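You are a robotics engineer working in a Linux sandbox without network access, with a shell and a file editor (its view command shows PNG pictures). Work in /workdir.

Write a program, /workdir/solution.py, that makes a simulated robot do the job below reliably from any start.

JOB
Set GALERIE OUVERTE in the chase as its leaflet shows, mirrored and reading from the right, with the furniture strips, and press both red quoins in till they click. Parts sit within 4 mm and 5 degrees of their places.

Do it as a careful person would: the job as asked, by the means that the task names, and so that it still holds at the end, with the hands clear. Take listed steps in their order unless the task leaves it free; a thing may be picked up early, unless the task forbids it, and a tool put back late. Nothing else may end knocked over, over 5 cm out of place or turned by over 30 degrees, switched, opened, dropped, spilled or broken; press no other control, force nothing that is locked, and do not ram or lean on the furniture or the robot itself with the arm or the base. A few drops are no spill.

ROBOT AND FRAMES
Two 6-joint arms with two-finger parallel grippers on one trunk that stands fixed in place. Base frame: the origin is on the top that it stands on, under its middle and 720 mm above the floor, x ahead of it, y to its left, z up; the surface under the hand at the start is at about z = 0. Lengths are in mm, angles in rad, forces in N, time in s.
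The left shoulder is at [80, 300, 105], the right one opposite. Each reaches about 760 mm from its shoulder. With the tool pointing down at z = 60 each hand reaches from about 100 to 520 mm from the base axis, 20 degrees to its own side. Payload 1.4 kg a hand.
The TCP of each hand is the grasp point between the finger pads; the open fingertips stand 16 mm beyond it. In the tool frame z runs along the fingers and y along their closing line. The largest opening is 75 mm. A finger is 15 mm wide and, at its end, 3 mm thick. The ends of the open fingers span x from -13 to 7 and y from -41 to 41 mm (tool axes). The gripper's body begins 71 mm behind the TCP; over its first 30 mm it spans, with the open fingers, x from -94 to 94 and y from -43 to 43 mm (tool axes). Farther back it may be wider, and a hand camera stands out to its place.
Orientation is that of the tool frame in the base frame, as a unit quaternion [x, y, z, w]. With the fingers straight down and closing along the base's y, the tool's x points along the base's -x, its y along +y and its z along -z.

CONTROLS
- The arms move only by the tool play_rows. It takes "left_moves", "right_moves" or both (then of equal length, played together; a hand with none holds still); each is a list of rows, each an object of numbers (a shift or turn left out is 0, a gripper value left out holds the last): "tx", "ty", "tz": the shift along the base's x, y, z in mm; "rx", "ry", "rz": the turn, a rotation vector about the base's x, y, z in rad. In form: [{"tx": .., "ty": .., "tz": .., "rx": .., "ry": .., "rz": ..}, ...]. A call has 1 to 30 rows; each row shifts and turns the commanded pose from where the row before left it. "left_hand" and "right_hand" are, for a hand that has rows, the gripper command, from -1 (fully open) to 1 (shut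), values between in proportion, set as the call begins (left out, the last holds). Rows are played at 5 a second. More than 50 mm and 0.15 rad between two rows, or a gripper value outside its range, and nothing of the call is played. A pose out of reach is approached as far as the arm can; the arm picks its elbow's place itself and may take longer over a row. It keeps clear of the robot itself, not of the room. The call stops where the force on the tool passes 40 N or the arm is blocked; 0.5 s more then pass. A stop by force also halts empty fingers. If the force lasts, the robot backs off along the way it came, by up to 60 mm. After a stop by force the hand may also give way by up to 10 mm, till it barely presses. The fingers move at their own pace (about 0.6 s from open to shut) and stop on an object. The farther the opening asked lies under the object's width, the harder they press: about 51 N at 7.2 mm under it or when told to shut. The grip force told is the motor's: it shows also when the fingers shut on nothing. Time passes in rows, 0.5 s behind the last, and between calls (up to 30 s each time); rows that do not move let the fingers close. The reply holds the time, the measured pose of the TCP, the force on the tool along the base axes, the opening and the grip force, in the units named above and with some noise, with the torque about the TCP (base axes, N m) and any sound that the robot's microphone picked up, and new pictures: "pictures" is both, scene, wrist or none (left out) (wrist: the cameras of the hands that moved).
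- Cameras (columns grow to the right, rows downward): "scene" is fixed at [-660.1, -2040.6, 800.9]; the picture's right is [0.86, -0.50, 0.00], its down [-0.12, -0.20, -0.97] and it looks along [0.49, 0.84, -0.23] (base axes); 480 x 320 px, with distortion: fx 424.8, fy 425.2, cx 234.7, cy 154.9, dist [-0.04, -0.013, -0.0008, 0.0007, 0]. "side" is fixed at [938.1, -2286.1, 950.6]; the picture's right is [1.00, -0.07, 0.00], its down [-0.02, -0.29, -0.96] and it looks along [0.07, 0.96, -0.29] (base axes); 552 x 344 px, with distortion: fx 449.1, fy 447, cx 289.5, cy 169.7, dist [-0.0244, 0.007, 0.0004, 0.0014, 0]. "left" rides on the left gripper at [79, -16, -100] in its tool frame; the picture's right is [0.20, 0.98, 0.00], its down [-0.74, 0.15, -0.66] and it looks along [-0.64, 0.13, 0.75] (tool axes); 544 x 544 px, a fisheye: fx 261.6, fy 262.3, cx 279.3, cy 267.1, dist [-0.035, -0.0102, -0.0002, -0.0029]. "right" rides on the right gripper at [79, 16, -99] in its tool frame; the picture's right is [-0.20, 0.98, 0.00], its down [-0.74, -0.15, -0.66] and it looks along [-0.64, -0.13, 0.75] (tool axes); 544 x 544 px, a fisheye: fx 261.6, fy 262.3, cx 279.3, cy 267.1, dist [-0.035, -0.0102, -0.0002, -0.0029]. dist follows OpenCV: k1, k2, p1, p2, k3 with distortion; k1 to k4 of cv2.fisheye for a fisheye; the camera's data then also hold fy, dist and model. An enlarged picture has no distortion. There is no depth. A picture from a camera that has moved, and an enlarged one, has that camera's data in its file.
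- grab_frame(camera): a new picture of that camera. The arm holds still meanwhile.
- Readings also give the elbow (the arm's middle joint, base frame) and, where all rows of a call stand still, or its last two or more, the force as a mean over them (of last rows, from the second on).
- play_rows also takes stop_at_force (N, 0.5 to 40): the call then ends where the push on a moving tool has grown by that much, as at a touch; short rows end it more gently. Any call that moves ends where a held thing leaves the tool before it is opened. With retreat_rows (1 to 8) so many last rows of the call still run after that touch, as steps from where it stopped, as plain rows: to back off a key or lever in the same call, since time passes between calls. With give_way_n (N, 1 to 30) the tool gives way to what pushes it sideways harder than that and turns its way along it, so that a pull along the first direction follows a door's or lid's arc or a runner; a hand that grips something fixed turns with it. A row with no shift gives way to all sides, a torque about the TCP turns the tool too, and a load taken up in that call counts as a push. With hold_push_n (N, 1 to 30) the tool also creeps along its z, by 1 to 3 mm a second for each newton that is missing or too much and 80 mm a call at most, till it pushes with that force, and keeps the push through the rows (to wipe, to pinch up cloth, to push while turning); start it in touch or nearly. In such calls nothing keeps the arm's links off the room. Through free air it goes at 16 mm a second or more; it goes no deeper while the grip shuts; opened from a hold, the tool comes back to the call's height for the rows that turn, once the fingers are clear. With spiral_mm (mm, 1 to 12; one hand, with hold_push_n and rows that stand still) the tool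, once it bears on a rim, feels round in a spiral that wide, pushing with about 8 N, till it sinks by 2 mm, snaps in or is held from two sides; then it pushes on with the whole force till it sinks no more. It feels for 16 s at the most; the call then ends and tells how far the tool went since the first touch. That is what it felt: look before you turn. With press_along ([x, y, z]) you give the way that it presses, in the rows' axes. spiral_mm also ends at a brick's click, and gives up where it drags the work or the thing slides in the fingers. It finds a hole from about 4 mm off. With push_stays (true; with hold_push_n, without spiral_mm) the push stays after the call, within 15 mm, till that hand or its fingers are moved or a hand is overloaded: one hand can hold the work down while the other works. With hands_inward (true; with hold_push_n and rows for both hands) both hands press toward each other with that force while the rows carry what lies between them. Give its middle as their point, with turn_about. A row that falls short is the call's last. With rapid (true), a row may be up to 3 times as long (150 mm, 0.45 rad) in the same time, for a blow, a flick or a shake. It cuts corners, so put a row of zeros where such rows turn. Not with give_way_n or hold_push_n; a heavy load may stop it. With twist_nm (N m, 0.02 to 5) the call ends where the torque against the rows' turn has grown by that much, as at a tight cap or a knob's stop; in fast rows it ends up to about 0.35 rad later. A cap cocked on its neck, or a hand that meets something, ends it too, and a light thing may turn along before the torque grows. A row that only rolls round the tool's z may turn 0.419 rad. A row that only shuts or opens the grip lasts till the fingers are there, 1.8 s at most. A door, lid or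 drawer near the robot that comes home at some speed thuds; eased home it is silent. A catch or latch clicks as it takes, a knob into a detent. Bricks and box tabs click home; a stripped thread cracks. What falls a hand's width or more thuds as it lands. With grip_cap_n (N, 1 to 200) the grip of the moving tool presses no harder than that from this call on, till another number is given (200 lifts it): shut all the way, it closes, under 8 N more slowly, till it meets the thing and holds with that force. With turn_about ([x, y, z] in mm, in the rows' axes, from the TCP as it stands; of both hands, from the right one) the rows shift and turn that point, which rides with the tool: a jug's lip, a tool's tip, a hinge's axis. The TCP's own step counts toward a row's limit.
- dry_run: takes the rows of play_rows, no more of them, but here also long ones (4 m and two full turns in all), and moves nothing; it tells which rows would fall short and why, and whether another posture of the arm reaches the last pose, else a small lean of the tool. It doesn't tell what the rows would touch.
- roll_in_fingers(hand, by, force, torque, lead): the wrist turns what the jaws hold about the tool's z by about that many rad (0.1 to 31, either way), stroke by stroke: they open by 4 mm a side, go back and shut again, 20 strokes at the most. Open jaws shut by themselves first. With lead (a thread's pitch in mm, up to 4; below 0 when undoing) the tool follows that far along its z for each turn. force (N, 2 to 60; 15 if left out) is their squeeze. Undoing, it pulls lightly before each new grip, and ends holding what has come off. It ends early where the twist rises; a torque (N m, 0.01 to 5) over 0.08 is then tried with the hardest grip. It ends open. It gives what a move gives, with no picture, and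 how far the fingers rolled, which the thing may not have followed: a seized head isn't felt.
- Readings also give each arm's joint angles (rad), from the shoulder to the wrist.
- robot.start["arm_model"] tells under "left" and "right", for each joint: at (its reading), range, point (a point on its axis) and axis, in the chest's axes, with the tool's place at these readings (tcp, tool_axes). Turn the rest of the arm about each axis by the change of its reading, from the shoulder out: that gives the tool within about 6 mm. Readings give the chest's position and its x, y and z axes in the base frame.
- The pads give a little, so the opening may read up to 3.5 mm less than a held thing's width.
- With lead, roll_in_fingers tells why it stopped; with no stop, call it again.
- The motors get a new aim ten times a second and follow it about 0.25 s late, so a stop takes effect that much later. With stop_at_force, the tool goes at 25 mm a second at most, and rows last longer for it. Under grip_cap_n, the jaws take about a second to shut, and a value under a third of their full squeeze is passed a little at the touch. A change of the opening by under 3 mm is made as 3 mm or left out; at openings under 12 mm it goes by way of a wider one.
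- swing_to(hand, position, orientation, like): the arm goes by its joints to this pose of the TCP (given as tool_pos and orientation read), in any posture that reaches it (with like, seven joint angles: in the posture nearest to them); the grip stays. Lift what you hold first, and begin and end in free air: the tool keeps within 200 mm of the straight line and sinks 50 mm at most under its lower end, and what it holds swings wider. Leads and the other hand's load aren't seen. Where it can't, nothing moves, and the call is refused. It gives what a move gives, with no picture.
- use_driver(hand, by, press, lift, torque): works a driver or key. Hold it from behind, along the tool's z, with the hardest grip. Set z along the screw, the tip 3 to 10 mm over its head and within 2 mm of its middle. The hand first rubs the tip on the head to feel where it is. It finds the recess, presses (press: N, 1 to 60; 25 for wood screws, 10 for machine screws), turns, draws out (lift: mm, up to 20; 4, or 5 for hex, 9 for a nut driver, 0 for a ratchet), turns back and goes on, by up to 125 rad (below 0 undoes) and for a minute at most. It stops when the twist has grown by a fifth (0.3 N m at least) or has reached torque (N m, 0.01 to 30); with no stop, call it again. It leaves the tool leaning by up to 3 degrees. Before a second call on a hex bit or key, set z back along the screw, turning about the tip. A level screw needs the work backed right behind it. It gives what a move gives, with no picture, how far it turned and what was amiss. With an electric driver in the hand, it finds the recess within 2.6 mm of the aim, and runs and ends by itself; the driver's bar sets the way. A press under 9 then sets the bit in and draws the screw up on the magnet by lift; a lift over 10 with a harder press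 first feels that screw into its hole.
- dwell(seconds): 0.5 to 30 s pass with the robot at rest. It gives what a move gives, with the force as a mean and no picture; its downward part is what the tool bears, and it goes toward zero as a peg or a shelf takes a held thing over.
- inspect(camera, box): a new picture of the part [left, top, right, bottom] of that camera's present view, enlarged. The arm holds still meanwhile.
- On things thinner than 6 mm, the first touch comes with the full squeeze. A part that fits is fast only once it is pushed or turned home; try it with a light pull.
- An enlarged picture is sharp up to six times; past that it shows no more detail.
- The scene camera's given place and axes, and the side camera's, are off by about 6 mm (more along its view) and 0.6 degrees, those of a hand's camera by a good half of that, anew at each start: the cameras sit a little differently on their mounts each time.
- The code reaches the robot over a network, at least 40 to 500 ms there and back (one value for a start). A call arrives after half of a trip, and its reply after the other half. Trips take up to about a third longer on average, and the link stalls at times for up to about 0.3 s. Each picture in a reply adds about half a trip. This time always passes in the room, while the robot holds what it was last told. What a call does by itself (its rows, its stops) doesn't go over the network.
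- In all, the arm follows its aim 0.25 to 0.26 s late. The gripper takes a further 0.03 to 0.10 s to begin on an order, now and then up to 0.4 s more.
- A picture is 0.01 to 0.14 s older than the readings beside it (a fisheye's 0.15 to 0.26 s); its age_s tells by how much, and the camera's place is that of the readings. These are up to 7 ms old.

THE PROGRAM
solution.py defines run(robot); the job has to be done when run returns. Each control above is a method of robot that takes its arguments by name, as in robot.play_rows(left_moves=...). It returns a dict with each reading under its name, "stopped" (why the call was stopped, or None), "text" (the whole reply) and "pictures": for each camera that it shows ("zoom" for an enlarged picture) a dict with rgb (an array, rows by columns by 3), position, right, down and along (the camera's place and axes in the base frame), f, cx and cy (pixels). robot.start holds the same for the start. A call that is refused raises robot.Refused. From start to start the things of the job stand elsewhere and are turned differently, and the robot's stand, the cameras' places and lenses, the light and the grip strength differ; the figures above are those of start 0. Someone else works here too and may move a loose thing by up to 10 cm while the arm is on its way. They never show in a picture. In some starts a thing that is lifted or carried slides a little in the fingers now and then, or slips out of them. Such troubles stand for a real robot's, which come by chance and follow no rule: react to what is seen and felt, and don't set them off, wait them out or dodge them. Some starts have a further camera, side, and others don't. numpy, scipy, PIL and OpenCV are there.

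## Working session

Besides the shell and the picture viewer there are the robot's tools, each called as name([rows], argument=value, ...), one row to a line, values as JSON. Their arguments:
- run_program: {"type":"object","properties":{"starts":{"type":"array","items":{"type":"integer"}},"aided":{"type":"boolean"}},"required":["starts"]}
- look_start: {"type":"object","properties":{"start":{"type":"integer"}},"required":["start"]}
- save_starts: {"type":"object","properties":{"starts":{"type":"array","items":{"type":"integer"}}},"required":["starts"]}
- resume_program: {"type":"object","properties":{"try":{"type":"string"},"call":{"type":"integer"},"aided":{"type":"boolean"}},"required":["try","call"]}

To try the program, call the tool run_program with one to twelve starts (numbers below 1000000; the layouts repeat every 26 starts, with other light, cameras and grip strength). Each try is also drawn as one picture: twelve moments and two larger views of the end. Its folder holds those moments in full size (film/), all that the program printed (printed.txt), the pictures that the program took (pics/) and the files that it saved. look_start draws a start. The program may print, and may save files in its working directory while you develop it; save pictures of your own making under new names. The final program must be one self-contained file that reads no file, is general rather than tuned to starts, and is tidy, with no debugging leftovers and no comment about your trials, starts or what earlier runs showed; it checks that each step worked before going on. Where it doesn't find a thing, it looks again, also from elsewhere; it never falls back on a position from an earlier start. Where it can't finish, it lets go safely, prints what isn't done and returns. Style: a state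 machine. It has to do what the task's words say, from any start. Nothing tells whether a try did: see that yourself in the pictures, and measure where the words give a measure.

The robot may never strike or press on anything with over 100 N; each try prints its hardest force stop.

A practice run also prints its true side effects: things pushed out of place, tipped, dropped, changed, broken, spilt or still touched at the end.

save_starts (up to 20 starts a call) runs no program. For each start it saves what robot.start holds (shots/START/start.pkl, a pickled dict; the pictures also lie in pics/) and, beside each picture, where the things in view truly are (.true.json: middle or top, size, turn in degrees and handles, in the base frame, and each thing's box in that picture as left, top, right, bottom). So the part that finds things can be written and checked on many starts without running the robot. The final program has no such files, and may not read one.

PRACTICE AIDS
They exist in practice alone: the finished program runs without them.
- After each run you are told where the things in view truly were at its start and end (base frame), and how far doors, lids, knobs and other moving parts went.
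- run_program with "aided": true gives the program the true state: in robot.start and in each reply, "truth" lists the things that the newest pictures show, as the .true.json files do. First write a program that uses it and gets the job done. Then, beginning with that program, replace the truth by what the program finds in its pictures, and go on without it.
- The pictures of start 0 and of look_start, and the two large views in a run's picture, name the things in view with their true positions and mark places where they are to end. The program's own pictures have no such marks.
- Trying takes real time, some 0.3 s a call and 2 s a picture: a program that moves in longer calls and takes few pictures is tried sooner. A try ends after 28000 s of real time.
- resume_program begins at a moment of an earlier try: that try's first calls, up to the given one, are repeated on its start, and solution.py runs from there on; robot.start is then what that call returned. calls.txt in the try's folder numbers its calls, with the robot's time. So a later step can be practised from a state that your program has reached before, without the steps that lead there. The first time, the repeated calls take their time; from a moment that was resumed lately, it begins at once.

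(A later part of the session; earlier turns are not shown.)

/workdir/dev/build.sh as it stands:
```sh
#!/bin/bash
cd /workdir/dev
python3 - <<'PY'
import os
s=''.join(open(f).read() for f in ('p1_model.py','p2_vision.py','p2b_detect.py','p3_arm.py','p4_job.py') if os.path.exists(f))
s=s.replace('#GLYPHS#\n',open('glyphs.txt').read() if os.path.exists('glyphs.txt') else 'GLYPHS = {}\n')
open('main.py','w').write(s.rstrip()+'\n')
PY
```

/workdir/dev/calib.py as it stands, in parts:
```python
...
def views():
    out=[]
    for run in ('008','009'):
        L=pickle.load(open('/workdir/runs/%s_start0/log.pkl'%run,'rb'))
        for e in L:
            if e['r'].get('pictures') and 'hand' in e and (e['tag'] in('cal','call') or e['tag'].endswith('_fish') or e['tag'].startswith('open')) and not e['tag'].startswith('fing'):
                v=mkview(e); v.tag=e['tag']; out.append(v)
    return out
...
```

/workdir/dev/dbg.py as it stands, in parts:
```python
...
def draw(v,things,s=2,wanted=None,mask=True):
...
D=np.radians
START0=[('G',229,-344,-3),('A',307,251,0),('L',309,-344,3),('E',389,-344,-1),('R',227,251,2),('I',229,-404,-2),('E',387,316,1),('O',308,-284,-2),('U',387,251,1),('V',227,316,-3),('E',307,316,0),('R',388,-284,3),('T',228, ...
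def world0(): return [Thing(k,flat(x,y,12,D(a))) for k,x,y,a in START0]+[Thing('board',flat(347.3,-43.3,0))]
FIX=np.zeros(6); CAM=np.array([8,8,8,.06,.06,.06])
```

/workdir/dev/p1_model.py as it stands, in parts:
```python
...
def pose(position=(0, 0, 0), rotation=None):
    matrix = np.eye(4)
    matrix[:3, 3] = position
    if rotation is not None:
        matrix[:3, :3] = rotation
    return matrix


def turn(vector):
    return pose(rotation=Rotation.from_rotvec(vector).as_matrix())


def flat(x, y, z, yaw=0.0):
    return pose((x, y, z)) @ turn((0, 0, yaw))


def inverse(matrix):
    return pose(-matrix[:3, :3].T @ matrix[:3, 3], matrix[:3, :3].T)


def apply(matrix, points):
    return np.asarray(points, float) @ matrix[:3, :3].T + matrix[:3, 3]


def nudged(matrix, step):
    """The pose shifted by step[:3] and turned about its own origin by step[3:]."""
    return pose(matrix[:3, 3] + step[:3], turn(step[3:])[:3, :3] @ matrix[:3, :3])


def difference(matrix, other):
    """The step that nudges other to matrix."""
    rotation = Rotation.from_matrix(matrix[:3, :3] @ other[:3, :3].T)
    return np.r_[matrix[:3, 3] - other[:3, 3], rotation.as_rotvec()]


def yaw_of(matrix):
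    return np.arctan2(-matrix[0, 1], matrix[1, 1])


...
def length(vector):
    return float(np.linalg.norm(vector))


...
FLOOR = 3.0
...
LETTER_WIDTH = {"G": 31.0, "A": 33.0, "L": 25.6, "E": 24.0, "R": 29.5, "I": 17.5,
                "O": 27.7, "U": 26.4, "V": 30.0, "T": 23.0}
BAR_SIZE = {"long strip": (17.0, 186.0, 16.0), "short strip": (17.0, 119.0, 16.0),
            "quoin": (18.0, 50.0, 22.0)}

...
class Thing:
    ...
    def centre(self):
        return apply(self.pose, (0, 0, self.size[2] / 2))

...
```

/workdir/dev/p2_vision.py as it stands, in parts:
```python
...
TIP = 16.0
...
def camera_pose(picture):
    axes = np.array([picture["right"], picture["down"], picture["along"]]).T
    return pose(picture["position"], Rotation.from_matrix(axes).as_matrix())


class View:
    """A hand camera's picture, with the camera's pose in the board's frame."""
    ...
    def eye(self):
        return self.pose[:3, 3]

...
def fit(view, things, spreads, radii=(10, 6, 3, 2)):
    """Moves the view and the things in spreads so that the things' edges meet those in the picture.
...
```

```bash
cd /workdir/dev; sed -i 's/"quoin": (18.0, 50.0, 22.0)/"quoin": (18.0, 50.0, 18.0)/' p1_model.py
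cat > p3_arm.py <<'E'
# ---------------------------------------------------------------------------- the arms

DOWN = turn((0, np.pi, 0))
ROW_KEYS = ("tx", "ty", "tz", "rx", "ry", "rz")
FULL_OPENING = 75.0


def shifted(matrix, x=0.0, y=0.0, z=0.0):
    return pose((x, y, z)) @ matrix


def between(start, end, share):
    """A tool pose on the straight way from start to end, whose yaw never passes half a turn."""
    yaws = np.array([yaw_of(start), yaw_of(end)])
    leans = [difference(turn((0, 0, -yaw)) @ tool, DOWN)[3:] for yaw, tool in zip(yaws, (start, end))]
    weights = np.array([1 - share, share])
    position = weights @ (start[:3, 3], end[:3, 3])
    return flat(*position, weights @ yaws) @ turn(weights @ leans) @ DOWN


class Arm:
    """An arm that is moved by its tool's true pose.

    How far the readings are off that pose is learnt from the hand camera's pictures, as offsets
    of the joints, the base and the tool.
    """

    def __init__(self, robot, side):
        self.robot, self.side = robot, side
        model = robot.start["arm_model"][side]
        self.real_joints = np.flatnonzero(np.any(model["axis"], axis=1))
        self.rest, self.limits, pivots, axes = (np.array(model[key], float)[self.real_joints]
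                                                for key in ("at", "range", "point", "axis"))
        chest = pose(robot.start["chest position"], np.array(robot.start["chest axes"]).T)
        self.pivots = apply(chest, pivots)
        self.axes = axes @ chest[:3, :3].T / np.linalg.norm(axes, axis=1)[:, None]
        self.rest_tool = chest @ pose(model["tcp"], Rotation.from_matrix(np.array(model["tool_axes"]).T).as_matrix())
        spread = np.r_[[0.03] * 6, [0.012] * 6, [0.004] * 6, 3, 3, 3, 0.01, 0.01, 0.01, 2, 2, 2, 0.01, 0.01, 0.01]
        self.offsets, self.doubt = np.zeros(len(spread)), np.diag(spread ** 2)
        self.take(robot.start)
        self.aim = self.read
        self.seen_at, self.remainder = self.joints, np.zeros(6)
        self.mount = inverse(self.read) @ camera_pose(robot.start["pictures"][side])
        self.held, self.grip = None, None

    def take(self, reply):
        rotation = Rotation.from_quat(reply[self.side + "_orientation"]).as_matrix()
        self.read = pose(reply[self.side + "_tool_pos"], rotation)
        self.joints = np.array(reply[self.side + "_joint angles"])[self.real_joints]
        self.opening = reply[self.side + "_grip_width"]
        self.reply = reply

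    # ---- kinematics

    def forward(self, joints):
        """The tool's pose at these joint angles, and how it moves with each of them."""
        frame, lines = np.eye(4), []
        turns = Rotation.from_rotvec(self.axes * (joints - self.rest)[:, None]).as_matrix()
        for pivot, axis, rotation in zip(self.pivots, self.axes, turns):
            lines.append((apply(frame, pivot), frame[:3, :3] @ axis))
            frame = frame @ pose(pivot - rotation @ pivot, rotation)
        tool = frame @ self.rest_tool
        pivots, axes = np.array(lines).transpose(1, 0, 2)
        return tool, np.c_[np.cross(axes, tool[:3, 3] - pivots), axes].T

    def joints_for(self, tool):
        """The joint angles for this reading of the tool's pose, or None beyond the arm's length."""
        joints = self.rest.copy()
        joints[0] = np.arctan2(*(tool[:3, 3] - self.pivots[0])[1::-1])
        joints[5] = joints[0] - yaw_of(tool)
        for _ in range(15):
            reached, jacobian = self.forward(joints)
            step = np.linalg.lstsq(jacobian, difference(tool, reached), rcond=None)[0]
            joints = joints + step / max(1.0, np.abs(step).max() / 0.4)
            if np.abs(step).max() < 1e-3:
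                return joints
        return None

    def reaches(self, tool, margin=0.04):
        joints = self.joints_for(self.reading_for(tool))
        return joints is not None and np.all(np.abs(joints - self.limits.mean(axis=1))
                                             < np.ptp(self.limits, axis=1) / 2 - margin)

    # ---- readings and truth

    def _influence(self, joints):
        tool, jacobian = self.forward(joints)
        of_base = np.eye(6)
        of_base[:3, 3:] = np.cross(np.eye(3), tool[:3, 3] - self.pivots[0]).T
        return np.c_[jacobian, jacobian * jacobian[2] / 300, jacobian * (joints - self.rest),
                     of_base, np.kron(np.eye(2), tool[:3, :3])]

    def error_at(self, joints):
        nearness = np.exp(-np.sum((joints - self.seen_at) ** 2) / 0.5)
        return self._influence(joints) @ self.offsets + nearness * self.remainder

    def learn(self, tool):
        """Takes in where a picture has shown the tool to be."""
        error, influence = difference(tool, self.read), self._influence(self.joints)
        noise = np.diag(np.array([0.8, 0.8, 0.6, 0.007, 0.007, 0.007]) ** 2)
        gain = np.linalg.solve(influence @ self.doubt @ influence.T + noise, influence @ self.doubt).T
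        self.offsets = self.offsets + gain @ (error - influence @ self.offsets)
        self.doubt = self.doubt - gain @ influence @ self.doubt
        self.seen_at, self.remainder = self.joints, error - influence @ self.offsets

    @property
    def tool(self):
        return nudged(self.read, self.error_at(self.joints))

    def reading_for(self, tool):
        reading = tool
        for _ in range(2):
            joints = self.joints_for(reading)
            reading = nudged(tool, -self.error_at(self.joints if joints is None else joints))
        return reading

    # ---- moving

    def play(self, aims, opening=None, **options):
        """Plays one row for each commanded pose; tells whether they all ran."""
        rows = [dict(zip(ROW_KEYS, difference(aim, before).tolist()))
                for before, aim in zip([self.aim] + aims, aims)]
        if opening is not None:
            options[self.side + "_hand"] = float(np.clip(1 - 2 * opening / FULL_OPENING, -1, 1))
        self.take(self.robot.play_rows(**{self.side + "_moves": rows}, **options))
        ran = not self.reply["stopped"] and "out of reach" not in self.reply["text"]
        self.aim = aims[-1] if ran else self.read
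        if self.held is not None:
            self.held.pose = self.tool @ self.grip
        return ran

    def move(self, tool, pace=40.0, opening=None, **options):
        """Goes straight to a pose, by at most about pace mm a row, and slows down toward its end."""
        start, goal = self.aim, self.reading_for(tool)
        step = difference(goal, start)
        turning = max(length(step[3:]), abs(yaw_of(goal) - yaw_of(start)))
        count = int(np.clip(np.ceil(max(length(step[:3]) / pace, turning / 0.14)), 1, 27))
        shares = np.minimum(np.r_[np.arange(1, count), count - 0.3, count, count] / count, 1)
        return self.play([between(start, goal, share) for share in shares], opening, **options)

    def settle(self, tool, tolerance=(1.0, 1.0, 1.0), tries=3):
        """Makes up for the joints' friction by commanding beyond the pose by what is missing."""
        for _ in range(tries):
            missing = difference(tool, self.tool)
            if np.all(np.abs(missing[:3]) < tolerance) and length(missing[3:]) < 0.015:
                return True
            if not self.play([nudged(self.aim, np.clip(missing, -6, 6))] * 2):
                return False
        return bool(np.all(np.abs(difference(tool, self.tool)[:3]) < tolerance))

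    def set_fingers(self, opening):
        return self.play([self.aim], opening)


E
./build.sh; cat > /tmp/e1.py <<'E'
import sys,time; sys.path.insert(0,'/workdir/dev')
from calib import *
V=[v for v in views() if not v.tag.startswith('open')]
vp,tp=pickle.load(open('/workdir/dev/calposes2.pkl','rb'))
class R: start=pickle.load(open('/workdir/shots/0/start.pkl','rb'))
A={h:Arm(R,h) for h in('left','right')}; E=[]
for v,p in zip(V,vp):
    a=A[v.hand]; a.read=v.tool; a.joints=v.q[a.real_joints]
    true=p@inverse(v.mount); e=difference(true,a.tool)*[1,1,1,57.3,57.3,57.3]; a.learn(true); E.append(e)
    t=time.time(); q=a.joints_for(v.tool)
    print(v.hand[0],v.tool[:3,3].round(),'%4.0f'%np.degrees(yaw_of(v.tool)),e,a.remainder*[1,1,1,57.3,57.3,57.3],'%.3f %.4f'%(np.abs(q-a.joints).max(),time.time()-t))
for a in A.values(): print(a.offsets[:18].reshape(3,6)*1000,a.offsets[18:]*np.tile([1,1,1,57,57,57],2))
E
python3 /tmp/e1.py
```

```text
r [ 330. -112.  127.]    0 [-1.45  6.51  1.17 -0.08 -3.43 -0.57] [-0.14  0.02 -0.06 -0.01 -0.22 -0.08] 0.002 0.0007
r [ 299. -180.   98.]   -0 [-1.43 -0.14  1.75  0.   -0.03 -0.1 ] [-0.6  -0.05  0.38 -0.02 -0.08 -0.06] 0.002 0.0007
r [301. -40. 100.]    0 [ 1.04 -0.83 -0.98 -0.01 -0.18 -0.18] [ 0.21 -0.35 -0.22  0.06 -0.16 -0.12] 0.003 0.0005
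r [ 359. -114.   72.]   -0 [-1.23 -0.51  0.01  0.04  0.03  0.16] [-0.72 -0.48 -0.06  0.07 -0.08  0.05] 0.002 0.0005
r [ 299. -115.   68.]   45 [ 0.72  1.43  0.19 -0.31 -0.38 -0.4 ] [ 0.09  0.32  0.09 -0.16 -0.22 -0.27] 0.001 0.0005
r [ 338. -190.   68.]   90 [-1.72  0.02  0.44  0.04 -0.43  0.29] [-0.44  0.03  0.31  0.08 -0.19  0.16] 0.001 0.0007
r [ 340. -115.   69.]   90 [-0.19  0.28 -0.11  0.07 -0.29 -0.26] [-0.29  0.15  0.09  0.09 -0.29 -0.1 ] 0.003 0.0005
r [337. -30.  69.]   90 [ 0.18  0.42 -0.28 -0.04 -0.16 -0.05] [-0.    0.28 -0.13  0.02 -0.25 -0.09] 0.001 0.0005
r [269. -32.  68.]   90 [-0.14  0.6  -0.14  0.05  0.13  0.08] [-0.08  0.47 -0.14  0.05 -0.05 -0.  ] 0.001 0.0006
r [ 267. -110.   68.]   90 [-0.96  0.74  0.7   0.04  0.03  0.2 ] [-0.83  0.71  0.38  0.05  0.01  0.16] 0.002 0.0010
r [ 267. -190.   71.]   90 [ 0.16 -0.66  0.32 -0.01  0.09  0.04] [-0.33 -0.13  0.36  0.02  0.06  0.13] 0.002 0.0007
r [ 272. -249.   90.]   90 [0.92 0.38 0.29 0.1  0.03 0.03] [0.38 0.22 0.32 0.09 0.07 0.1 ] 0.000 0.0009
r [ 301. -302.  110.]   90 [ 0.31 -1.01 -0.22  0.    0.09  0.03] [ 0.33 -0.49  0.01  0.04  0.1   0.09] 0.002 0.0008
r [ 299. -115.  150.]   90 [ 0.19  0.65  0.11 -0.02 -0.13 -0.15] [ 0.08  0.39  0.1  -0.02 -0.1  -0.12] 0.002 0.0007
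r [ 300. -112.  149.]    1 [-2.09  0.77  0.06  0.12  0.1   0.17] [-1.19  0.67  0.16  0.11  0.02  0.13] 0.001 0.0006
r [281.  -1.  91.]   90 [ 0.05  0.03 -0.28 -0.04 -0.25 -0.42] [ 0.01  0.04 -0.2  -0.02 -0.22 -0.38] 0.003 0.0005
r [282.  38.  90.]   90 [ 0.4  -0.43  0.07  0.08 -0.13  0.31] [ 0.29 -0.31 -0.07  0.07 -0.28  0.01] 0.002 0.0007
r [ 255. -353.   79.]   -0 [-0.31 -0.91 -1.12  0.37  0.32  0.08] [-0.1  -0.57 -0.56  0.14  0.19  0.06] 0.002 0.0008
r [ 254. -412.   79.]   -0 [ 0.41 -0.03 -1.05  0.11 -0.06  0.01] [ 0.22 -0.34 -0.79  0.    0.02  0.03] 0.003 0.0007
r [ 255. -294.   77.]   -0 [-0.27 -0.94  0.41  0.01  0.08 -0.23] [-0.13 -0.9   0.07  0.01  0.08 -0.2 ] 0.001 0.0008
r [ 334. -292.   77.]   -0 [-0.02  0.48  0.02 -0.04 -0.09  0.18] [-0.1  -0.13  0.05 -0.02 -0.03  0.04] 0.002 0.0007
r [ 335. -353.   81.]   -0 [ 0.09 -0.06  0.   -0.02 -0.01 -0.01] [ 0.01 -0.14  0.03 -0.04 -0.03  0.03] 0.002 0.0007
r [ 334. -415.   80.]   -0 [-0.04 -0.4  -0.37 -0.12 -0.05 -0.09] [ 0.01 -0.4  -0.25 -0.15 -0.09 -0.06] 0.002 0.0005
r [ 414. -295.   80.]    0 [ 0.15 -1.06  0.66  0.1  -0.06 -0.07] [ 0.14 -1.02  0.34  0.02 -0.07 -0.08] 0.001 0.0005
r [ 451. -309.   81.]   -0 [ 0.11  1.43 -0.06  0.03  0.17  0.18] [0.15 0.5  0.16 0.05 0.12 0.11] 0.001 0.0005
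r [ 451. -309.   81.]   -0 [-0.01 -0.01  0.   -0.   -0.   -0.  ] [0.11 0.41 0.13 0.04 0.11 0.1 ] 0.001 0.0005
r [ 410. -180.   96.]   -0 [-0.35 -0.3   0.01 -0.05 -0.12 -0.14] [-0.24 -0.03  0.08 -0.03 -0.04 -0.07] 0.002 0.0005
r [ 410. -136.   98.]   90 [ 0.33 -0.49 -0.06 -0.05  0.17 -0.21] [ 0.3  -0.43 -0.05 -0.06  0.16 -0.19] 0.002 0.0005
l [410. 260.  81.]   -0 [-0.65  1.65  3.5  -0.12  2.83 -0.8 ] [ 0.17  0.01  0.08 -0.    0.27 -0.04] 0.003 0.0007
l [329. 260.  80.]   -0 [-0.38  0.67 -1.45 -0.03  0.05  0.05] [ 0.06  0.23 -0.18 -0.03  0.07  0.02] 0.002 0.0007
l [251. 323.  79.]   -0 [ 0.55 -2.26 -0.51 -0.62 -0.07 -0.18] [ 0.45 -0.63 -0.12 -0.34  0.03 -0.13] 0.002 0.0009
l [451. 216.  80.]   -0 [ 0.38  0.39 -0.6   0.39  0.04  0.04] [ 0.17  0.15 -0.18  0.27 -0.01  0.03] 0.002 0.0007
l [401.  96. 100.]   -0 [-0.87  0.99 -1.33  0.42 -0.15 -0.19] [-0.3   0.46 -0.28  0.28 -0.17 -0.12] 0.002 0.0010
l [330.  98. 128.]   -0 [-0.09  1.26  0.52  0.21  0.05  0.09] [-0.18  0.7   0.12  0.26 -0.02  0.  ] 0.002 0.0012
l [300. 100. 129.]  -45 [ 0.7   3.68 -0.01  0.   -0.07  0.02] [ 0.15  0.99 -0.02  0.08 -0.07 -0.01] 0.003 0.0011
l [281.  60. 102.]  -90 [ 0.44  0.04 -0.14 -0.03  0.12  0.  ] [ 0.14  0.13 -0.07  0.    0.05 -0.  ] 0.002 0.0013
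l [278.  58.  69.]   -0 [-0.32  0.74 -0.61  0.44  0.03 -0.38] [-0.08  0.25 -0.41  0.28  0.05 -0.29] 0.001 0.0013
l [302. 196. 128.]    0 [ 0.07 -0.81  0.17 -0.1  -0.28  0.02] [ 0.03 -0.58 -0.02  0.03 -0.23 -0.1 ] 0.002 0.0009
l [300. 301. 147.]    0 [ 0.6  -0.02 -0.1  -0.09 -0.03  0.06] [ 0.44 -0.31 -0.08 -0.06 -0.15  0.  ] 0.001 0.0007
l [300. 279.  99.]  -90 [ 0.19  0.58  0.06 -0.7   0.12 -0.02] [ 0.04  0.34  0.09 -0.42  0.06 -0.03] 0.002 0.0014
[[ -1.85  13.53   0.3   48.34 -14.77 -15.59]
 [  0.     0.45   0.41   0.58  -1.95   0.02]
 [ -2.78  -0.16   0.22  -0.25  -0.03  -0.99]] [11.92  1.94  1.11  0.22 -0.61  0.01  0.32 -0.32 -0.5  -0.14 -0.31  0.12]
[[  5.18  12.43   4.02 -42.21  15.24  15.02]
 [  0.    -3.78   1.59  -6.48  -3.19  -0.  ]
 [ -2.71   0.92  -0.51  -1.22  -1.    -0.08]] [-9.26  0.79  0.12  0.1  -1.36  0.03  0.18  0.28 -2.07  0.12 -0.3   0.08]
```

```bash
cd /workdir/dev; sed -i 's/\[0.004\] \* 6, 3, 3, 3, 0.01/[0.004] * 6, 8, 8, 5, 0.01/' p3_arm.py
cat > harness.py <<'E'
import sys,pickle,time,os
sys.path.insert(0,'/workdir/dev')
import numpy as np, cv2
class Proxy:
    """counts calls, keeps a log"""
    def __init__(s,robot,n=0): s._r=robot; s.n=n; s.start=robot.start; s.Refused=robot.Refused; s.t=robot.start.get('time_s',0)
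    def __getattr__(s,k):
        f=getattr(s._r,k)
        def g(**kw):
            r=f(**kw); s.n+=1; s.t=r.get('time_s',s.t)
            if r.get('stopped') or 'out of reach' in r['text']: print('   !! call',s.n,k,'STOPPED',r['stopped'],[l for l in r['text'].split('\n') if 'reach' in l])
            for l in r['text'].split('\n'):
                if 'sound' in l.lower() or 'click' in l.lower() or 'thud' in l.lower(): print('   !! call',s.n,l)
            s.last=r
            return r
        return g
def dump(obj,name,robot):
    class P(pickle.Pickler):
        def persistent_id(s,o): return 'robot' if o is robot else None
    with open(name,'wb') as f: P(f).dump(obj)
def load(name,robot):
    class U(pickle.Unpickler):
        def persistent_load(s,i): return robot
    with open(name,'rb') as f: return U(f).load()
E
cat > x1.py <<'E'
from harness import *
from dbg import *
DEG=[1,1,1,57.3,57.3,57.3]
class Bench:
    def __init__(s,robot):
        s.robot=robot; s.arms={h:Arm(robot,h) for h in('left','right')}
        s.things=world0(); s.chase=[t for t in s.things if t.kind=='chase'][0]; s.board=s.things[-1]; s.k=0
        for h,a in s.arms.items():
            mi=inverse(a.mount); mi[:3,3]={'right':(-1.45,-5.5,130.3),'left':(-3.5,-5.75,125.6)}[h]; a.mount=inverse(mi)
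            a.learn(nudged(a.read,np.r_[-3,2,3,0,D(-3.2),D(-.6)] if h=='right' else np.r_[0,2,3,0,D(2.8),D(-.7)]))
    def look(s,arm,loose={},tag='',radii=(10,6,3,2)):
        pic=s.robot.grab_frame(camera=arm.side)['pictures'][arm.side]
        v=View(pic,arm.tool@arm.mount,arm.mount,arm.opening); before=arm.tool
        old={t:t.pose for t in s.things}
        sp={t:loose.get(t,np.array([.7,.7,0,0,0,.012])) for t in s.things if t is not arm.held}; sp[s.board]=FIX; sp[v]=np.array([3,3,3,.02,.02,.02])
        q=fit(v,s.things,sp,radii)
        arm.learn(v.pose@inverse(arm.mount))
        for t in q:
            if q[t][0]<15 or q[t][1]<.45 or length(t.centre-v.eye)>330: t.pose=old[t]
        n=sum(a for a,b in q.values())
        print('look %d'%s.k,tag,'call',s.robot.n,'n %d %.2f'%(n,sum(a*b for a,b in q.values())/n),'innov',difference(arm.tool,before)*DEG)
        if arm.held is not None:
            t=arm.held; t.pose=p0=arm.tool@arm.grip
            R=np.abs(arm.tool[:3,:3])
            qq=fit(v,s.things,{v:FIX,t:np.r_[R@(3,.6,3),R@(.012,.06,.012)]},(6,3,2))
            print('   held',t.kind,np.array(qq[t]),difference(t.pose,p0)*DEG)
            arm.grip=inverse(arm.tool)@t.pose
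        for t in loose: print('   ',t.kind,np.array(q[t]),'moved',difference(t.pose,old[t])*DEG)
        cv2.imwrite('v%03d_%s.jpg'%(s.k,tag),draw(v,s.things)[...,::-1]); s.k+=1
        return v,q
    def rep(s,arm,tag,target):
        print('  %-9s'%tag,'c%d'%s.robot.n,'err',difference(arm.tool,target)*DEG,'aim-read',difference(arm.aim,arm.read)[:3],'F',np.array(arm.reply[arm.side+'_contact_force']),'w',arm.opening)
    def go(s,arm,tag,target,pace=40,tol=None,**kw):
        ok=arm.move(target,pace,**kw); s.rep(arm,tag,target)
        if tol is not None:
            for i in range(3):
                n=s.robot.n; arm.settle(target,tol,1)
                if n==s.robot.n: break
                s.rep(arm,' settle',target)
        return ok
    def level(s,tool,z):
        t=tool.copy(); t[2,3]=z; return t
    def pick(s,arm,t,yaw,tip,offset=(0,0)):
        g=flat(*offset,tip+TIP,D(yaw))@DOWN; w=t.size[0] if abs(yaw)==90 else t.size[1]
        s.go(arm,'up',s.level(arm.tool,max(arm.tool[2,3],72)))
        s.go(arm,'hover',s.level(t.pose@g,70),opening=min(w+22,75))
        s.look(arm,{t:np.array([3,3,0,0,0,.05])},'pick'+t.kind[:5])
        s.go(arm,'down',t.pose@g,15,tol=(1.5,1.5,1))
        arm.set_fingers(0); s.rep(arm,'shut',t.pose@g)
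        grip=inverse(arm.tool)@t.pose
        nominal=inverse(g); d=difference(grip,nominal); d[[1,3,5]]=0
        arm.held,arm.grip,arm.width=t,nudged(nominal,d),w
        s.go(arm,'lift',s.level(t.pose@g,48+tip+TIP),15)
    def release(s,arm):
        arm.held=None; arm.set_fingers(arm.width+5); s.rep(arm,'open',arm.tool)
        s.go(arm,'out',s.level(arm.tool,64),15)
    def put(s,arm,P):
        t=arm.held
        s.go(arm,'carry',s.level(P,48)@inverse(arm.grip),30)
        s.look(arm,tag='put')
        s.go(arm,'lower',shifted(P,z=.5)@inverse(arm.grip),12,tol=(3,3,1))
        s.release(arm); t.pose=P
    def set(s,t,goal,shove,push,gap,entry=1.,tilt=0.,back=4.,points=(0,),lever=0):
        arm=s.arms['right']; shove=np.array(shove+(0,),float); push=np.array(push+(0,),float)
        def at(a,z,tl=0):
            axis=np.cross((0,0,1),shove)
            return s.chase.pose@nudged(goal,np.r_[a*shove-gap*push+(0,0,z+tl*lever),axis*tl])@inverse(arm.grip)
        s.go(arm,'carry',at(-back,33,tilt),30)
        s.look(arm,tag='set'+t.kind[:5])
        s.go(arm,'above',at(-back,24,tilt),12,tol=(1.2,1.2,2))
        s.go(arm,'entry',at(-back,entry,tilt),10,tol=(1.5,1.5,1))
        s.go(arm,'shove',at(3.5,entry,tilt),4)
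        if entry>2: s.go(arm,'drop',at(3.5,-1),5)
        print('   part rel goal',difference(inverse(s.chase.pose)@t.pose,goal)*DEG)
        P=inverse(s.chase.pose)@t.pose
        s.release(arm); t.pose=s.chase.pose@flat(*P[:2,3],FLOOR,yaw_of(P))
        if gap:
            s.look(arm,{t:np.array([2,2,0,0,0,.03])},'rel')
            print('   part rel goal',difference(inverse(s.chase.pose)@t.pose,goal)*DEG)
            for p in points: s.push(t,goal,push,gap,p*shove)
        t.pose=s.chase.pose@goal
        v,q=s.look(arm,{t:np.array([2,2,2,.03,.03,.03])},'done')
        print('   FINAL',t.kind,difference(inverse(s.chase.pose)@t.pose,goal)*DEG)
    def push(s,t,goal,push,gap,side,clear=7):
        arm=s.arms['right']; half=t.size[0]/2; yaw=D(90) if push[0] else 0
        def at(a,z): return s.chase.pose@flat(*(goal[:3,3]+side+(a-half-5)*push+(0,0,z+TIP)),yaw)@DOWN
        s.go(arm,'pabove',at(-gap-clear,30),opening=0,pace=15)
        s.go(arm,'pdown',at(-gap-clear,6),10,tol=(3,3,1.5))
        s.go(arm,'push',at(4,6),5)
        s.go(arm,'pback',at(-3,8),10)
        s.go(arm,'pup',at(-3,40),15)
    def find(s,k,x,y): return min((t for t in s.things if t.kind==k),key=lambda t:length(t.centre[:2]-(x,y)))
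def row_goal(word,i,x):
    w=[LETTER_WIDTH[c] for c in word]; return flat(x,-85+sum(w[:i])+w[i]/2,FLOOR)
def run(robot):
    robot=Proxy(robot); b=Bench(robot); L,R=b.arms['left'],b.arms['right']
    b.go(R,'survey',flat(310,-330,130)@DOWN); b.look(R,tag='s',radii=(14,10,6,3,2))
    b.go(R,'survey',flat(300,-150,130)@DOWN); b.look(R,tag='s')
    b.go(R,'survey',flat(300,-200,100,D(90))@DOWN); b.look(R,tag='s')
    b.go(L,'survey',flat(310,270,130)@DOWN); b.look(L,tag='s',radii=(14,10,6,3,2))
    t=b.find('short strip',473,216); b.pick(L,t,-90,5); b.put(L,flat(290,50,12,D(90)))
    b.go(L,'park',flat(300,260,100)@DOWN)
    b.pick(R,t,-90,5)
    b.set(t,flat(9.5,-93.5,FLOOR,D(90)),(1,0),(0,-1),9)
    t=b.find('G',229,-344); b.pick(R,t,90,9)
    b.set(t,row_goal('GALERIE',0,48),(0,-1),(1,0),8)
    dump(b,'ck.pkl',robot); print('checkpoint',robot.n)
E
cat > ../solution.py <<'E'
import sys; sys.path.insert(0,'/workdir/dev')
from x1 import run
E
./build.sh; python3 -c "import x1"
```

```text
(no output)
```

run_program(starts=[0])

```text
start 0: the program ran to its end; ended at 96 s after 71 calls; force stops 0; side effects: none; picture: runs/010_start0/film.png
truly, at the start (base frame, mm): iron chase middle [288.0, -114.0, 20.0], turned -90.0 degrees; letter g block middle [229.0, -344.0, 24.0], turned -93.0 degrees; letter a block middle [307.0, 251.0, 24.0], turned -90.0 degrees; letter l block middle [309.0, -344.0, 24.0], turned -87.0 degrees; letter e block middle [389.0, -344.0, 24.0], turned -91.0 degrees; letter r block middle [227.0, 251.0, 24.0], turned -88.0 degrees; letter i block middle [229.0, -404.0, 24.0], turned -92.0 degrees; letter e block middle [387.0, 316.0, 24.0], turned -89.0 degrees; long furniture strip middle [423.0, 96.0, 20.0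], turned -90.0 degrees; letter o block middle [308.0, -284.0, 24.0], turned -92.0 degrees; letter u block middle [387.0, 251.0, 24.0], turned -89.0 degrees; letter v block middle [227.0, 316.0, 24.0], turned -93.0 degrees; letter e block middle [307.0, 316.0, 24.0], turned -90.0 degrees; letter r block middle [388.0, -284.0, 24.0], turned -87.0 degrees; letter t block middle [228.0, -284.0, 24.0], turned -91.0 degrees; letter e block middle [309.0, -404.0, 24.0], turned -88.0 degrees
truly, at the end (base frame, mm): iron chase middle [288.0, -114.0, 20.0], turned -90.0 degrees; letter g block middle [336.0, -184.0, 27.0], turned -90.0 degrees; letter a block middle [307.0, 251.0, 24.0], turned -90.0 degrees; letter l block middle [309.0, -344.0, 24.0], turned -87.0 degrees; letter e block middle [389.0, -344.0, 24.0], turned -91.0 degrees; letter r block middle [227.0, 251.0, 24.0], turned -88.0 degrees; letter i block middle [229.0, -404.0, 24.0], turned -92.0 degrees; letter e block middle [387.0, 316.0, 24.0], turned -89.0 degrees; long furniture strip middle [423.0, 96.0, 20.0], turned -90.0 degrees; letter o block middle [308.0, -284.0, 24.0], turned -92.0 degrees; letter u block middle [387.0, 251.0, 24.0], turned -89.0 degrees; letter v block middle [227.0, 316.0, 24.0], turned -93.0 degrees; letter e block middle [307.0, 316.0, 24.0], turned -90.0 degrees; letter r block middle [388.0, -284.0, 24.0], turned -87.0 degrees; letter t block middle [228.0, -284.0, 24.0], turned -91.0 degrees; letter e block middle [309.0, -404.0, 24.0], turned -88.0 degrees
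-0.    0.    0.    0.15]
  down      c52 err [ 0.03 -1.02  1.78 -0.24  0.02 -0.02] aim-read [-0.07  1.01 -1.76] F [-1.4 -1.6  1.5] w 63.5
   settle   c53 err [ 0.16  0.01 -0.04 -0.31  0.1  -0.02] aim-read [-0.2   1.03 -1.75] F [0.2 0.  0.6] w 63.5
  shut      c54 err [-0.73 -0.01 -0.46 -0.07  0.18 -0.26] aim-read [ 0.7   1.03 -1.35] F [1.8 0.3 1.1] w 41.4
  lift      c55 err [ 0.71 -0.29 -1.2  -0.07  0.17 -0.18] aim-read [-0.7   0.28  1.21] F [-0.4  0.5 -2.2] w 41.4
  carry     c56 err [-0.14 -1.    2.3  -0.07 -0.17 -0.12] aim-read [ 0.11  1.01 -2.28] F [-2.1 -1.6 -1.2] w 41.4
look 11 setG call 57 n 1156 0.75 innov [-0.08  0.03 -0.03  0.09 -0.18 -0.11]
   held G [77.63  0.96] [ 0.09  0.35  0.26 -0.07  0.04 -0.13]
  above     c58 err [-0.07 -0.86  1.82 -0.06 -0.14 -0.22] aim-read [ 0.04  0.87 -1.8 ] F [1.9 1.2 0.9] w 41.4
  entry     c59 err [ 0.91 -0.21  2.54  0.02 -0.38 -0.13] aim-read [-0.95  0.23 -2.48] F [ 0.3 -1.   0.3] w 41.4
   settle   c60 err [-1.06 -1.14 -0.46 -0.22  0.19 -0.22] aim-read [ 0.14  1.34 -2.12] F [ 0.1 -0.2  1. ] w 41.4
  shove     c61 err [ 1.1   2.56 -0.13  0.07  0.03 -0.05] aim-read [-1.11 -2.52  0.13] F [1.  3.7 0.2] w 41.4
   part rel goal [-6.91 -0.91  0.87  0.07  0.03 -0.05]
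  open      c62 err [0. 0. 0. 0. 0. 0.] aim-read [-0.71 -2.22  0.13] F [ 1.3  3.1 -0.7] w 47.1
  out       c63 err [ 0.94 -0.39 -2.63 -0.09  0.23 -0.09] aim-read [-0.89  0.34  2.62] F [ 0.   0.4 -0.7] w 47.1
look 12 rel call 64 n 1183 0.75 innov [-0.44  0.67 -0.05 -0.05  0.    0.15]
    G [73.95  0.91] moved [-1.32  1.67 -0.   -0.   -0.   -0.1 ]
   part rel goal [-8.26  1.11  0.   -0.    0.   -0.11]
  pabove    c65 err [ 1.77 -1.39  0.07 -0.37  0.3   0.16] aim-read [-1.77  1.33 -0.08] F [ 1.9  0.4 -0.1] w 0.0
  pdown     c66 err [ 1.06 -1.32  3.2  -0.19 -0.18 -0.25] aim-read [-1.11  1.32 -3.16] F [-0.8  0.9  1.3] w 0.0
   settle   c67 err [-0.18 -1.25  0.26 -0.03  0.15  0.  ] aim-read [-0.87  2.54 -3.46] F [ 1.4 -0.6  0.3] w 0.0
  push      c68 err [-2.9  -0.29  1.79 -0.17  0.23  0.01] aim-read [ 2.85  0.32 -1.85] F [-2.6 -0.7  1.5] w 0.0
  pback     c69 err [ 1.8  -0.58 -0.06 -0.25  0.31  0.17] aim-read [-1.8   0.53  0.05] F [2.3 1.  0.3] w 0.0
  pup       c70 err [ 0.66 -0.44 -2.76 -0.24  0.3   0.17] aim-read [-0.62  0.4   2.72] F [-0.1 -0.8 -1.6] w 0.0
look 13 done call 71 n 1349 0.76 innov [ 0.4  -1.05  0.34  0.11 -0.07 -0.21]
    G [75.31  0.97] moved [-0.13  0.42  0.4  -0.59  0.17  0.13]
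   FINAL G [-0.02  0.43  0.4  -0.59  0.17  0.  ]
checkpoint 71
```

```bash
cd /workdir/runs/010_start0; cat printed.txt | head -90; ls
```

```text
  survey    c1 err [-0.31  2.13 -0.99  0.3   0.35 -0.24] aim-read [ 0.33 -2.11  0.94] F [ 4.  -0.1  1.4] w 74.9
look 0 s call 2 n 1532 0.81 innov [ 2.02 -1.37 -0.05 -0.94  0.12  0.04]
  survey    c3 err [ 0.   -0.39  0.07  0.28 -0.24  0.04] aim-read [ 0.01  0.37 -0.04] F [-1.1 -1.2 -1.9] w 74.9
look 1 s call 4 n 1791 0.92 innov [ 3.16  1.2  -1.55 -0.99 -0.61 -0.38]
  survey    c5 err [ 1.15  0.23  0.47 -0.39  0.13 -0.48] aim-read [-1.18 -0.24 -0.5 ] F [1.8 1.6 0.5] w 74.9
look 2 s call 6 n 1197 0.80 innov [-2.21 -0.4   1.04 -0.15 -0.6  -0.03]
  survey    c7 err [ 0.71  1.41 -1.39 -0.1   0.73 -0.22] aim-read [-0.7  -1.46  1.46] F [ 6.5 -0.1  3.4] w 74.9
look 3 s call 8 n 1151 0.87 innov [-1.23 -0.96 -1.65 -0.43  0.   -0.13]
  up        c9 err [-0.4  -0.   -0.18 -0.    0.    0.  ] aim-read [ 0.4  -0.    0.19] F [-1.4  0.9 -1. ] w 74.9
  hover     c10 err [-1.1   0.02  1.56 -0.08 -0.29  0.16] aim-read [ 1.1  -0.01 -1.61] F [-1.   0.8  0.1] w 39.1
look 4 pickshort call 11 n 588 0.87 innov [-0.61  1.18 -3.09 -0.7   1.05  0.02]
    short strip [148.37   0.95] moved [-0.56  0.56 -0.    0.   -0.   -0.08]
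  down      c12 err [ 0.22  0.02  2.55 -0.44  0.12  0.16] aim-read [-0.19 -0.09 -2.58] F [-7.   2.2 -0.9] w 39.1
   settle   c13 err [-0.59  0.21  0.08  0.22 -0.04 -0.18] aim-read [ 0.38 -0.21 -2.64] F [0.6 0.6 0.2] w 39.1
  shut      c14 err [-0.09 -0.37  0.54  0.39 -0.2  -0.1 ] aim-read [-0.12  0.39 -3.14] F [0.3 0.6 0.5] w 16.0
  lift      c15 err [-0.09  1.07 -4.81  0.45  0.21  0.07] aim-read [ 0.03 -1.    4.86] F [-0.4 -0.5 -1.5] w 16.0
  carry     c16 err [ 0.96 -0.74 -2.77  0.07  0.36 -0.29] aim-read [-0.95  0.73  2.82] F [ 2.2 -1.7  0.1] w 16.0
look 5 put call 17 n 1096 0.86 innov [ 0.2   0.57 -0.88  0.63 -0.45 -0.15]
   held short strip [79.22  0.96] [-0.08  0.25 -1.4   0.16  0.66  0.13]
  lower     c18 err [ 0.6  -0.36  2.07  0.07 -0.01  0.03] aim-read [-0.56  0.29 -2.12] F [ 0.2 -0.7  1.4] w 16.0
   settle   c19 err [-0.13  0.4  -0.69  0.07 -0.01  0.03] aim-read [-0.46 -0.05 -1.39] F [ 0.5 -1.3  0.2] w 16.0
  open      c20 err [0. 0. 0. 0. 0. 0.] aim-read [-0.06  0.25 -1.39] F [0.4 0.4 0.2] w 22.0
  out       c21 err [ 1.37 -1.08 -4.95  0.24  0.34  0.  ] aim-read [-1.38  1.16  5.01] F [ 0.3  0.  -1.4] w 22.0
  park      c22 err [ 1.9   1.47 -2.4  -0.04 -0.29  0.12] aim-read [-1.96 -1.53  2.31] F [ 1.7 -1.2  0.1] w 22.0
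  up        c23 err [ 0.07 -0.01  0.63  0.    0.   -0.  ] aim-read [-0.1  -0.01 -0.6 ] F [-2.  -0.3 -0.1] w 74.9
  hover     c24 err [ 0.76 -1.05  2.31 -0.04 -0.53 -0.05] aim-read [-0.8   1.04 -2.22] F [-2.3 -2.4 -0.9] w 39.1
look 6 pickshort call 25 n 1398 0.82 innov [-0.06  0.05 -4.36 -0.79 -0.17 -0.09]
    short strip [179.67   0.75] moved [-0.34  0.27 -0.   -0.    0.    0.08]
  down      c26 err [ 0.09 -0.2   1.44 -0.35 -0.13 -0.19] aim-read [-0.13  0.19 -1.46] F [0.7 1.3 0.3] w 39.1
   settle   c27 err [-0.25 -0.1  -1.35 -0.12  0.1  -0.19] aim-read [ 0.19  0.29 -0.1 ] F [1.2 0.2 0.2] w 39.1
   settle   c28 err [-0.28 -0.21 -1.09 -0.02  0.22  0.27] aim-read [0.44 0.49 0.95] F [-2.8 -3.1 -0.5] w 39.1
   settle   c29 err [ 0.03 -0.21 -0.82  0.09  0.11  0.27] aim-read [0.41 0.7  1.84] F [ 0.8  1.  -0.1] w 39.1
  shut      c30 err [ 0.13 -0.31 -0.82  0.09  0.11  0.27] aim-read [0.31 0.8  1.84] F [ 0.8  1.3 -0.3] w 16.0
  lift      c31 err [-0.04  0.1  -2.01 -0.04  0.11  0.15] aim-read [ 0.09 -0.12  1.99] F [ 0.  -1.  -0.7] w 16.0
  carry     c32 err [-0.26  2.15 -0.55 -0.05  0.44 -0.36] aim-read [ 0.25 -2.13  0.48] F [ 0.7  0.7 -0.2] w 16.0
look 7 setshort call 33 n 1449 0.95 innov [-1.62  0.49 -0.11 -0.16  0.04  0.12]
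   held short strip [96.95  0.79] [ 3.03 -0.35 -0.81 -0.45 -0.01 -0.24]
  above     c34 err [-0.88  1.1  -0.74 -0.44  0.69 -0.26] aim-read [ 0.85 -1.08  0.58] F [ 1.1  0.9 -0.2] w 16.0
   settle   c35 err [ 0.06 -0.34 -0.35  0.12 -0.1   0.2 ] aim-read [ 0.83 -0.78  1.12] F [1.2 1.5 0.9] w 16.0
  entry     c36 err [-0.64 -0.26  2.08  0.01  0.13 -0.03] aim-read [ 0.58  0.26 -2.08] F [-0.3 -0.5 -0.2] w 16.0
   settle   c37 err [ 0.38  0.03  0.68  0.01  0.13 -0.03] aim-read [ 0.23  0.22 -2.75] F [0.  0.1 1.2] w 16.0
  shove     c38 err [-2.05  0.3   0.77 -0.12  0.48 -0.15] aim-read [ 2.01 -0.28 -0.86] F [-1.9 -0.6 -0.6] w 16.0
   part rel goal [ 1.27  9.24  1.75 -0.12  0.48 -0.15]
  open      c39 err [0. 0. 0. 0. 0. 0.] aim-read [ 1.51 -0.58 -0.76] F [-0.2  0.6 -0.1] w 22.0
  out       c40 err [ 0.41  0.15 -2.51 -0.12  0.34  0.  ] aim-read [-0.39 -0.15  2.5 ] F [-0.8  0.  -1. ] w 22.0
look 8 rel call 41 n 1534 0.93 innov [-0.08 -0.23  0.11 -0.09 -0.19 -0.11]
    short strip [145.99   0.68] moved [-1.11 -0.58 -0.   -0.    0.    0.34]
   part rel goal [ 0.16  8.64 -0.    0.   -0.    0.18]
  pabove    c42 err [-1.49 -1.67  1.87  0.34  0.28  0.09] aim-read [ 1.45  1.63 -1.88] F [-5.7 -3.7 -2.4] w 0.0
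  pdown     c43 err [ 0.99  0.5   2.46  0.24  0.17 -0.03] aim-read [-1.04 -0.51 -2.46] F [-0.2 -0.7  1. ] w 0.0
   settle   c44 err [ 0.23 -0.39  0.56 -0.1   0.05 -0.15] aim-read [-1.23 -0.11 -3.02] F [ 0.3 -0.3  0.6] w 0.0
  push      c45 err [ 0.1   3.08  0.47  0.04  0.29 -0.14] aim-read [-0.12 -3.03 -0.52] F [1.1 2.2 0.5] w 0.0
  pback     c46 err [ 0.95 -0.    0.68  0.18 -0.06 -0.14] aim-read [-0.96 -0.02 -0.67] F [-1.9 -1.1  0.3] w 0.0
  pup       c47 err [-0.27  0.08 -1.1  -0.06  0.51 -0.14] aim-read [ 0.26 -0.11  1.  ] F [ 0.2  0.6 -1.1] w 0.0
look 9 done call 48 n 1615 0.95 innov [ 0.43 -0.7  -0.25  0.08  0.05 -0.2 ]
    short strip [81.86  0.91] moved [ 0.75 -0.04 -2.32  1.2  -0.52  0.19]
   FINAL short strip [ 0.81  0.01 -2.32  1.2  -0.51  0.19]
  up        c49 err [-0.32  0.2  -1.18  0.    0.11 -0.11] aim-read [ 0.34 -0.22  1.15] F [ 0.2  0.3 -1.1] w 0.0
  hover     c50 err [ 2.6  -0.53 -0.22 -0.22 -0.48  0.04] aim-read [-2.61  0.53  0.33] F [1.  1.1 0.4] w 63.5
look 10 pickG call 51 n 1098 0.86 innov [ 0.51  0.4  -0.44  0.04 -0.24 -0.07]
    G [103.14   0.92] moved [ 0.25  0.88 -0.    0.    0.    0.15]
  down      c52 err [ 0.03 -1.02  1.78 -0.24  0.02 -0.02] aim-read [-0.07  1.01 -1.76] F [-1.4 -1.6  1.5] w 63.5
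   settle   c53 err [ 0.16  0.01 -0.04 -0.31  0.1  -0.02] aim-read [-0.2   1.03 -1.75] F [0.2 0.  0.6] w 63.5
  shut      c54 err [-0.73 -0.01 -0.46 -0.07  0.18 -0.26] aim-read [ 0.7   1.03 -1.35] F [1.8 0.3 1.1] w 41.4
  lift      c55 err [ 0.71 -0.29 -1.2  -0.07  0.17 -0.18] aim-read [-0.7   0.28  1.21] F [-0.4  0.5 -2.2] w 41.4
  carry     c56 err [-0.14 -1.    2.3  -0.07 -0.17 -0.12] aim-read [ 0.11  1.01 -2.28] F [-2.1 -1.6 -1.2] w 41.4
look 11 setG call 57 n 1156 0.75 innov [-0.08  0.03 -0.03  0.09 -0.18 -0.11]
   held G [77.63  0.96] [ 0.09  0.35  0.26 -0.07  0.04 -0.13]
  above     c58 err [-0.07 -0.86  1.82 -0.06 -0.14 -0.22] aim-read [ 0.04  0.87 -1.8 ] F [1.9 1.2 0.9] w 41.4
  entry     c59 err [ 0.91 -0.21  2.54  0.02 -0.38 -0.13] aim-read [-0.95  0.23 -2.48] F [ 0.3 -1.   0.3] w 41.4
   settle   c60 err [-1.06 -1.14 -0.46 -0.22  0.19 -0.22] aim-read [ 0.14  1.34 -2.12] F [ 0.1 -0.2  1. ] w 41.4
  shove     c61 err [ 1.1   2.56 -0.13  0.07  0.03 -0.05] aim-read [-1.11 -2.52  0.13] F [1.  3.7 0.2] w 41.4
   part rel goal [-6.91 -0.91  0.87  0.07  0.03 -0.05]
  open      c62 err [0. 0. 0. 0. 0. 0.] aim-read [-0.71 -2.22  0.13] F [ 1.3  3.1 -0.7] w 47.1
  out       c63 err [ 0.94 -0.39 -2.63 -0.09  0.23 -0.09] aim-read [-0.89  0.34  2.62] F [ 0.   0.4 -0.7] w 47.1
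look 12 rel call 64 n 1183 0.75 innov [-0.44  0.67 -0.05 -0.05  0.    0.15]
    G [73.95  0.91] moved [-1.32  1.67 -0.   -0.   -0.   -0.1 ]
   part rel goal [-8.26  1.11  0.   -0.    0.   -0.11]
  pabove    c65 err [ 1.77 -1.39  0.07 -0.37  0.3   0.16] aim-read [-1.77  1.33 -0.08] F [ 1.9  0.4 -0.1] w 0.0
  pdown     c66 err [ 1.06 -1.32  3.2  -0.19 -0.18 -0.25] aim-read [-1.11  1.32 -3.16] F [-0.8  0.9  1.3] w 0.0
   settle   c67 err [-0.18 -1.25  0.26 -0.03  0.15  0.  ] aim-read [-0.87  2.54 -3.46] F [ 1.4 -0.6  0.3] w 0.0
  push      c68 err [-2.9  -0.29  1.79 -0.17  0.23  0.01] aim-read [ 2.85  0.32 -1.85] F [-2.6 -0.7  1.5] w 0.0
  pback     c69 err [ 1.8  -0.58 -0.06 -0.25  0.31  0.17] aim-read [-1.8   0.53  0.05] F [2.3 1.  0.3] w 0.0
  pup       c70 err [ 0.66 -0.44 -2.76 -0.24  0.3   0.17] aim-read [-0.62  0.4   2.72] F [-0.1 -0.8 -1.6] w 0.0
look 13 done call 71 n 1349 0.76 innov [ 0.4  -1.05  0.34  0.11 -0.07 -0.21]
    G [75.31  0.97] moved [-0.13  0.42  0.4  -0.59  0.17  0.13]
   FINAL G [-0.02  0.43  0.4  -0.59  0.17  0.  ]
checkpoint 71
calls.txt
ck.pkl
film
film.png
pics
printed.txt
solution.py
v000_s.jpg
v001_s.jpg
v002_s.jpg
v003_s.jpg
v004_pickshort.jpg
v005_put.jpg
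v006_pickshort.jpg
v007_setshort.jpg
v008_rel.jpg
v009_done.jpg
v010_pickG.jpg
v011_setG.jpg
v012_rel.jpg
v013_done.jpg
```

View /workdir/runs/010_start0/v013_done.jpg

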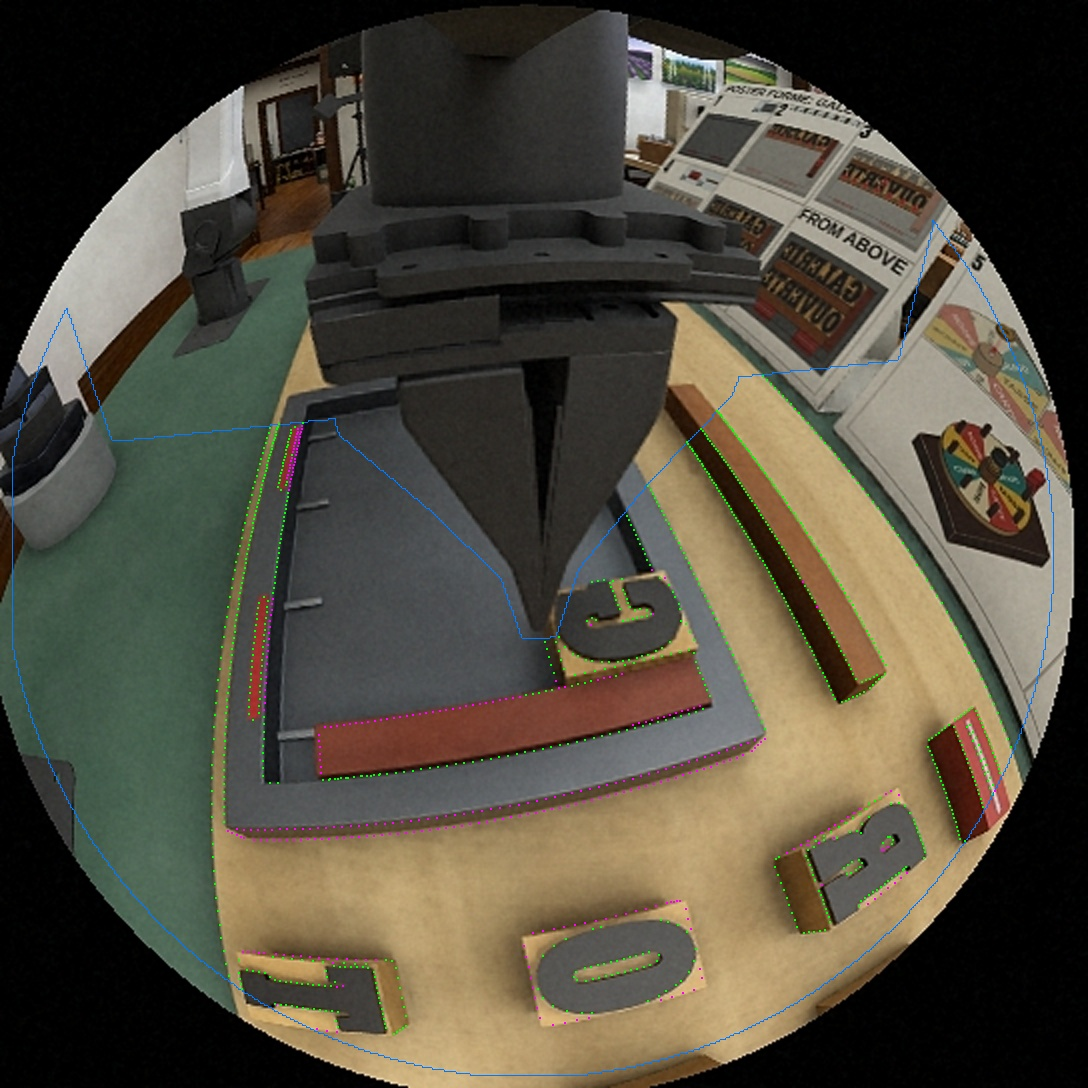

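```bash
cd /workdir/runs/010_start0; python3 -c "
import cv2,numpy as np
I=[cv2.imread(f)[330:] for f in ('v000_s.jpg','v004_pickshort.jpg','v006_pickshort.jpg','v007_setshort.jpg')]
cv2.imwrite('/tmp/m.png',np.vstack([np.hstack(I[:2]),np.hstack(I[2:])]))"
```

```text
(no output)
```

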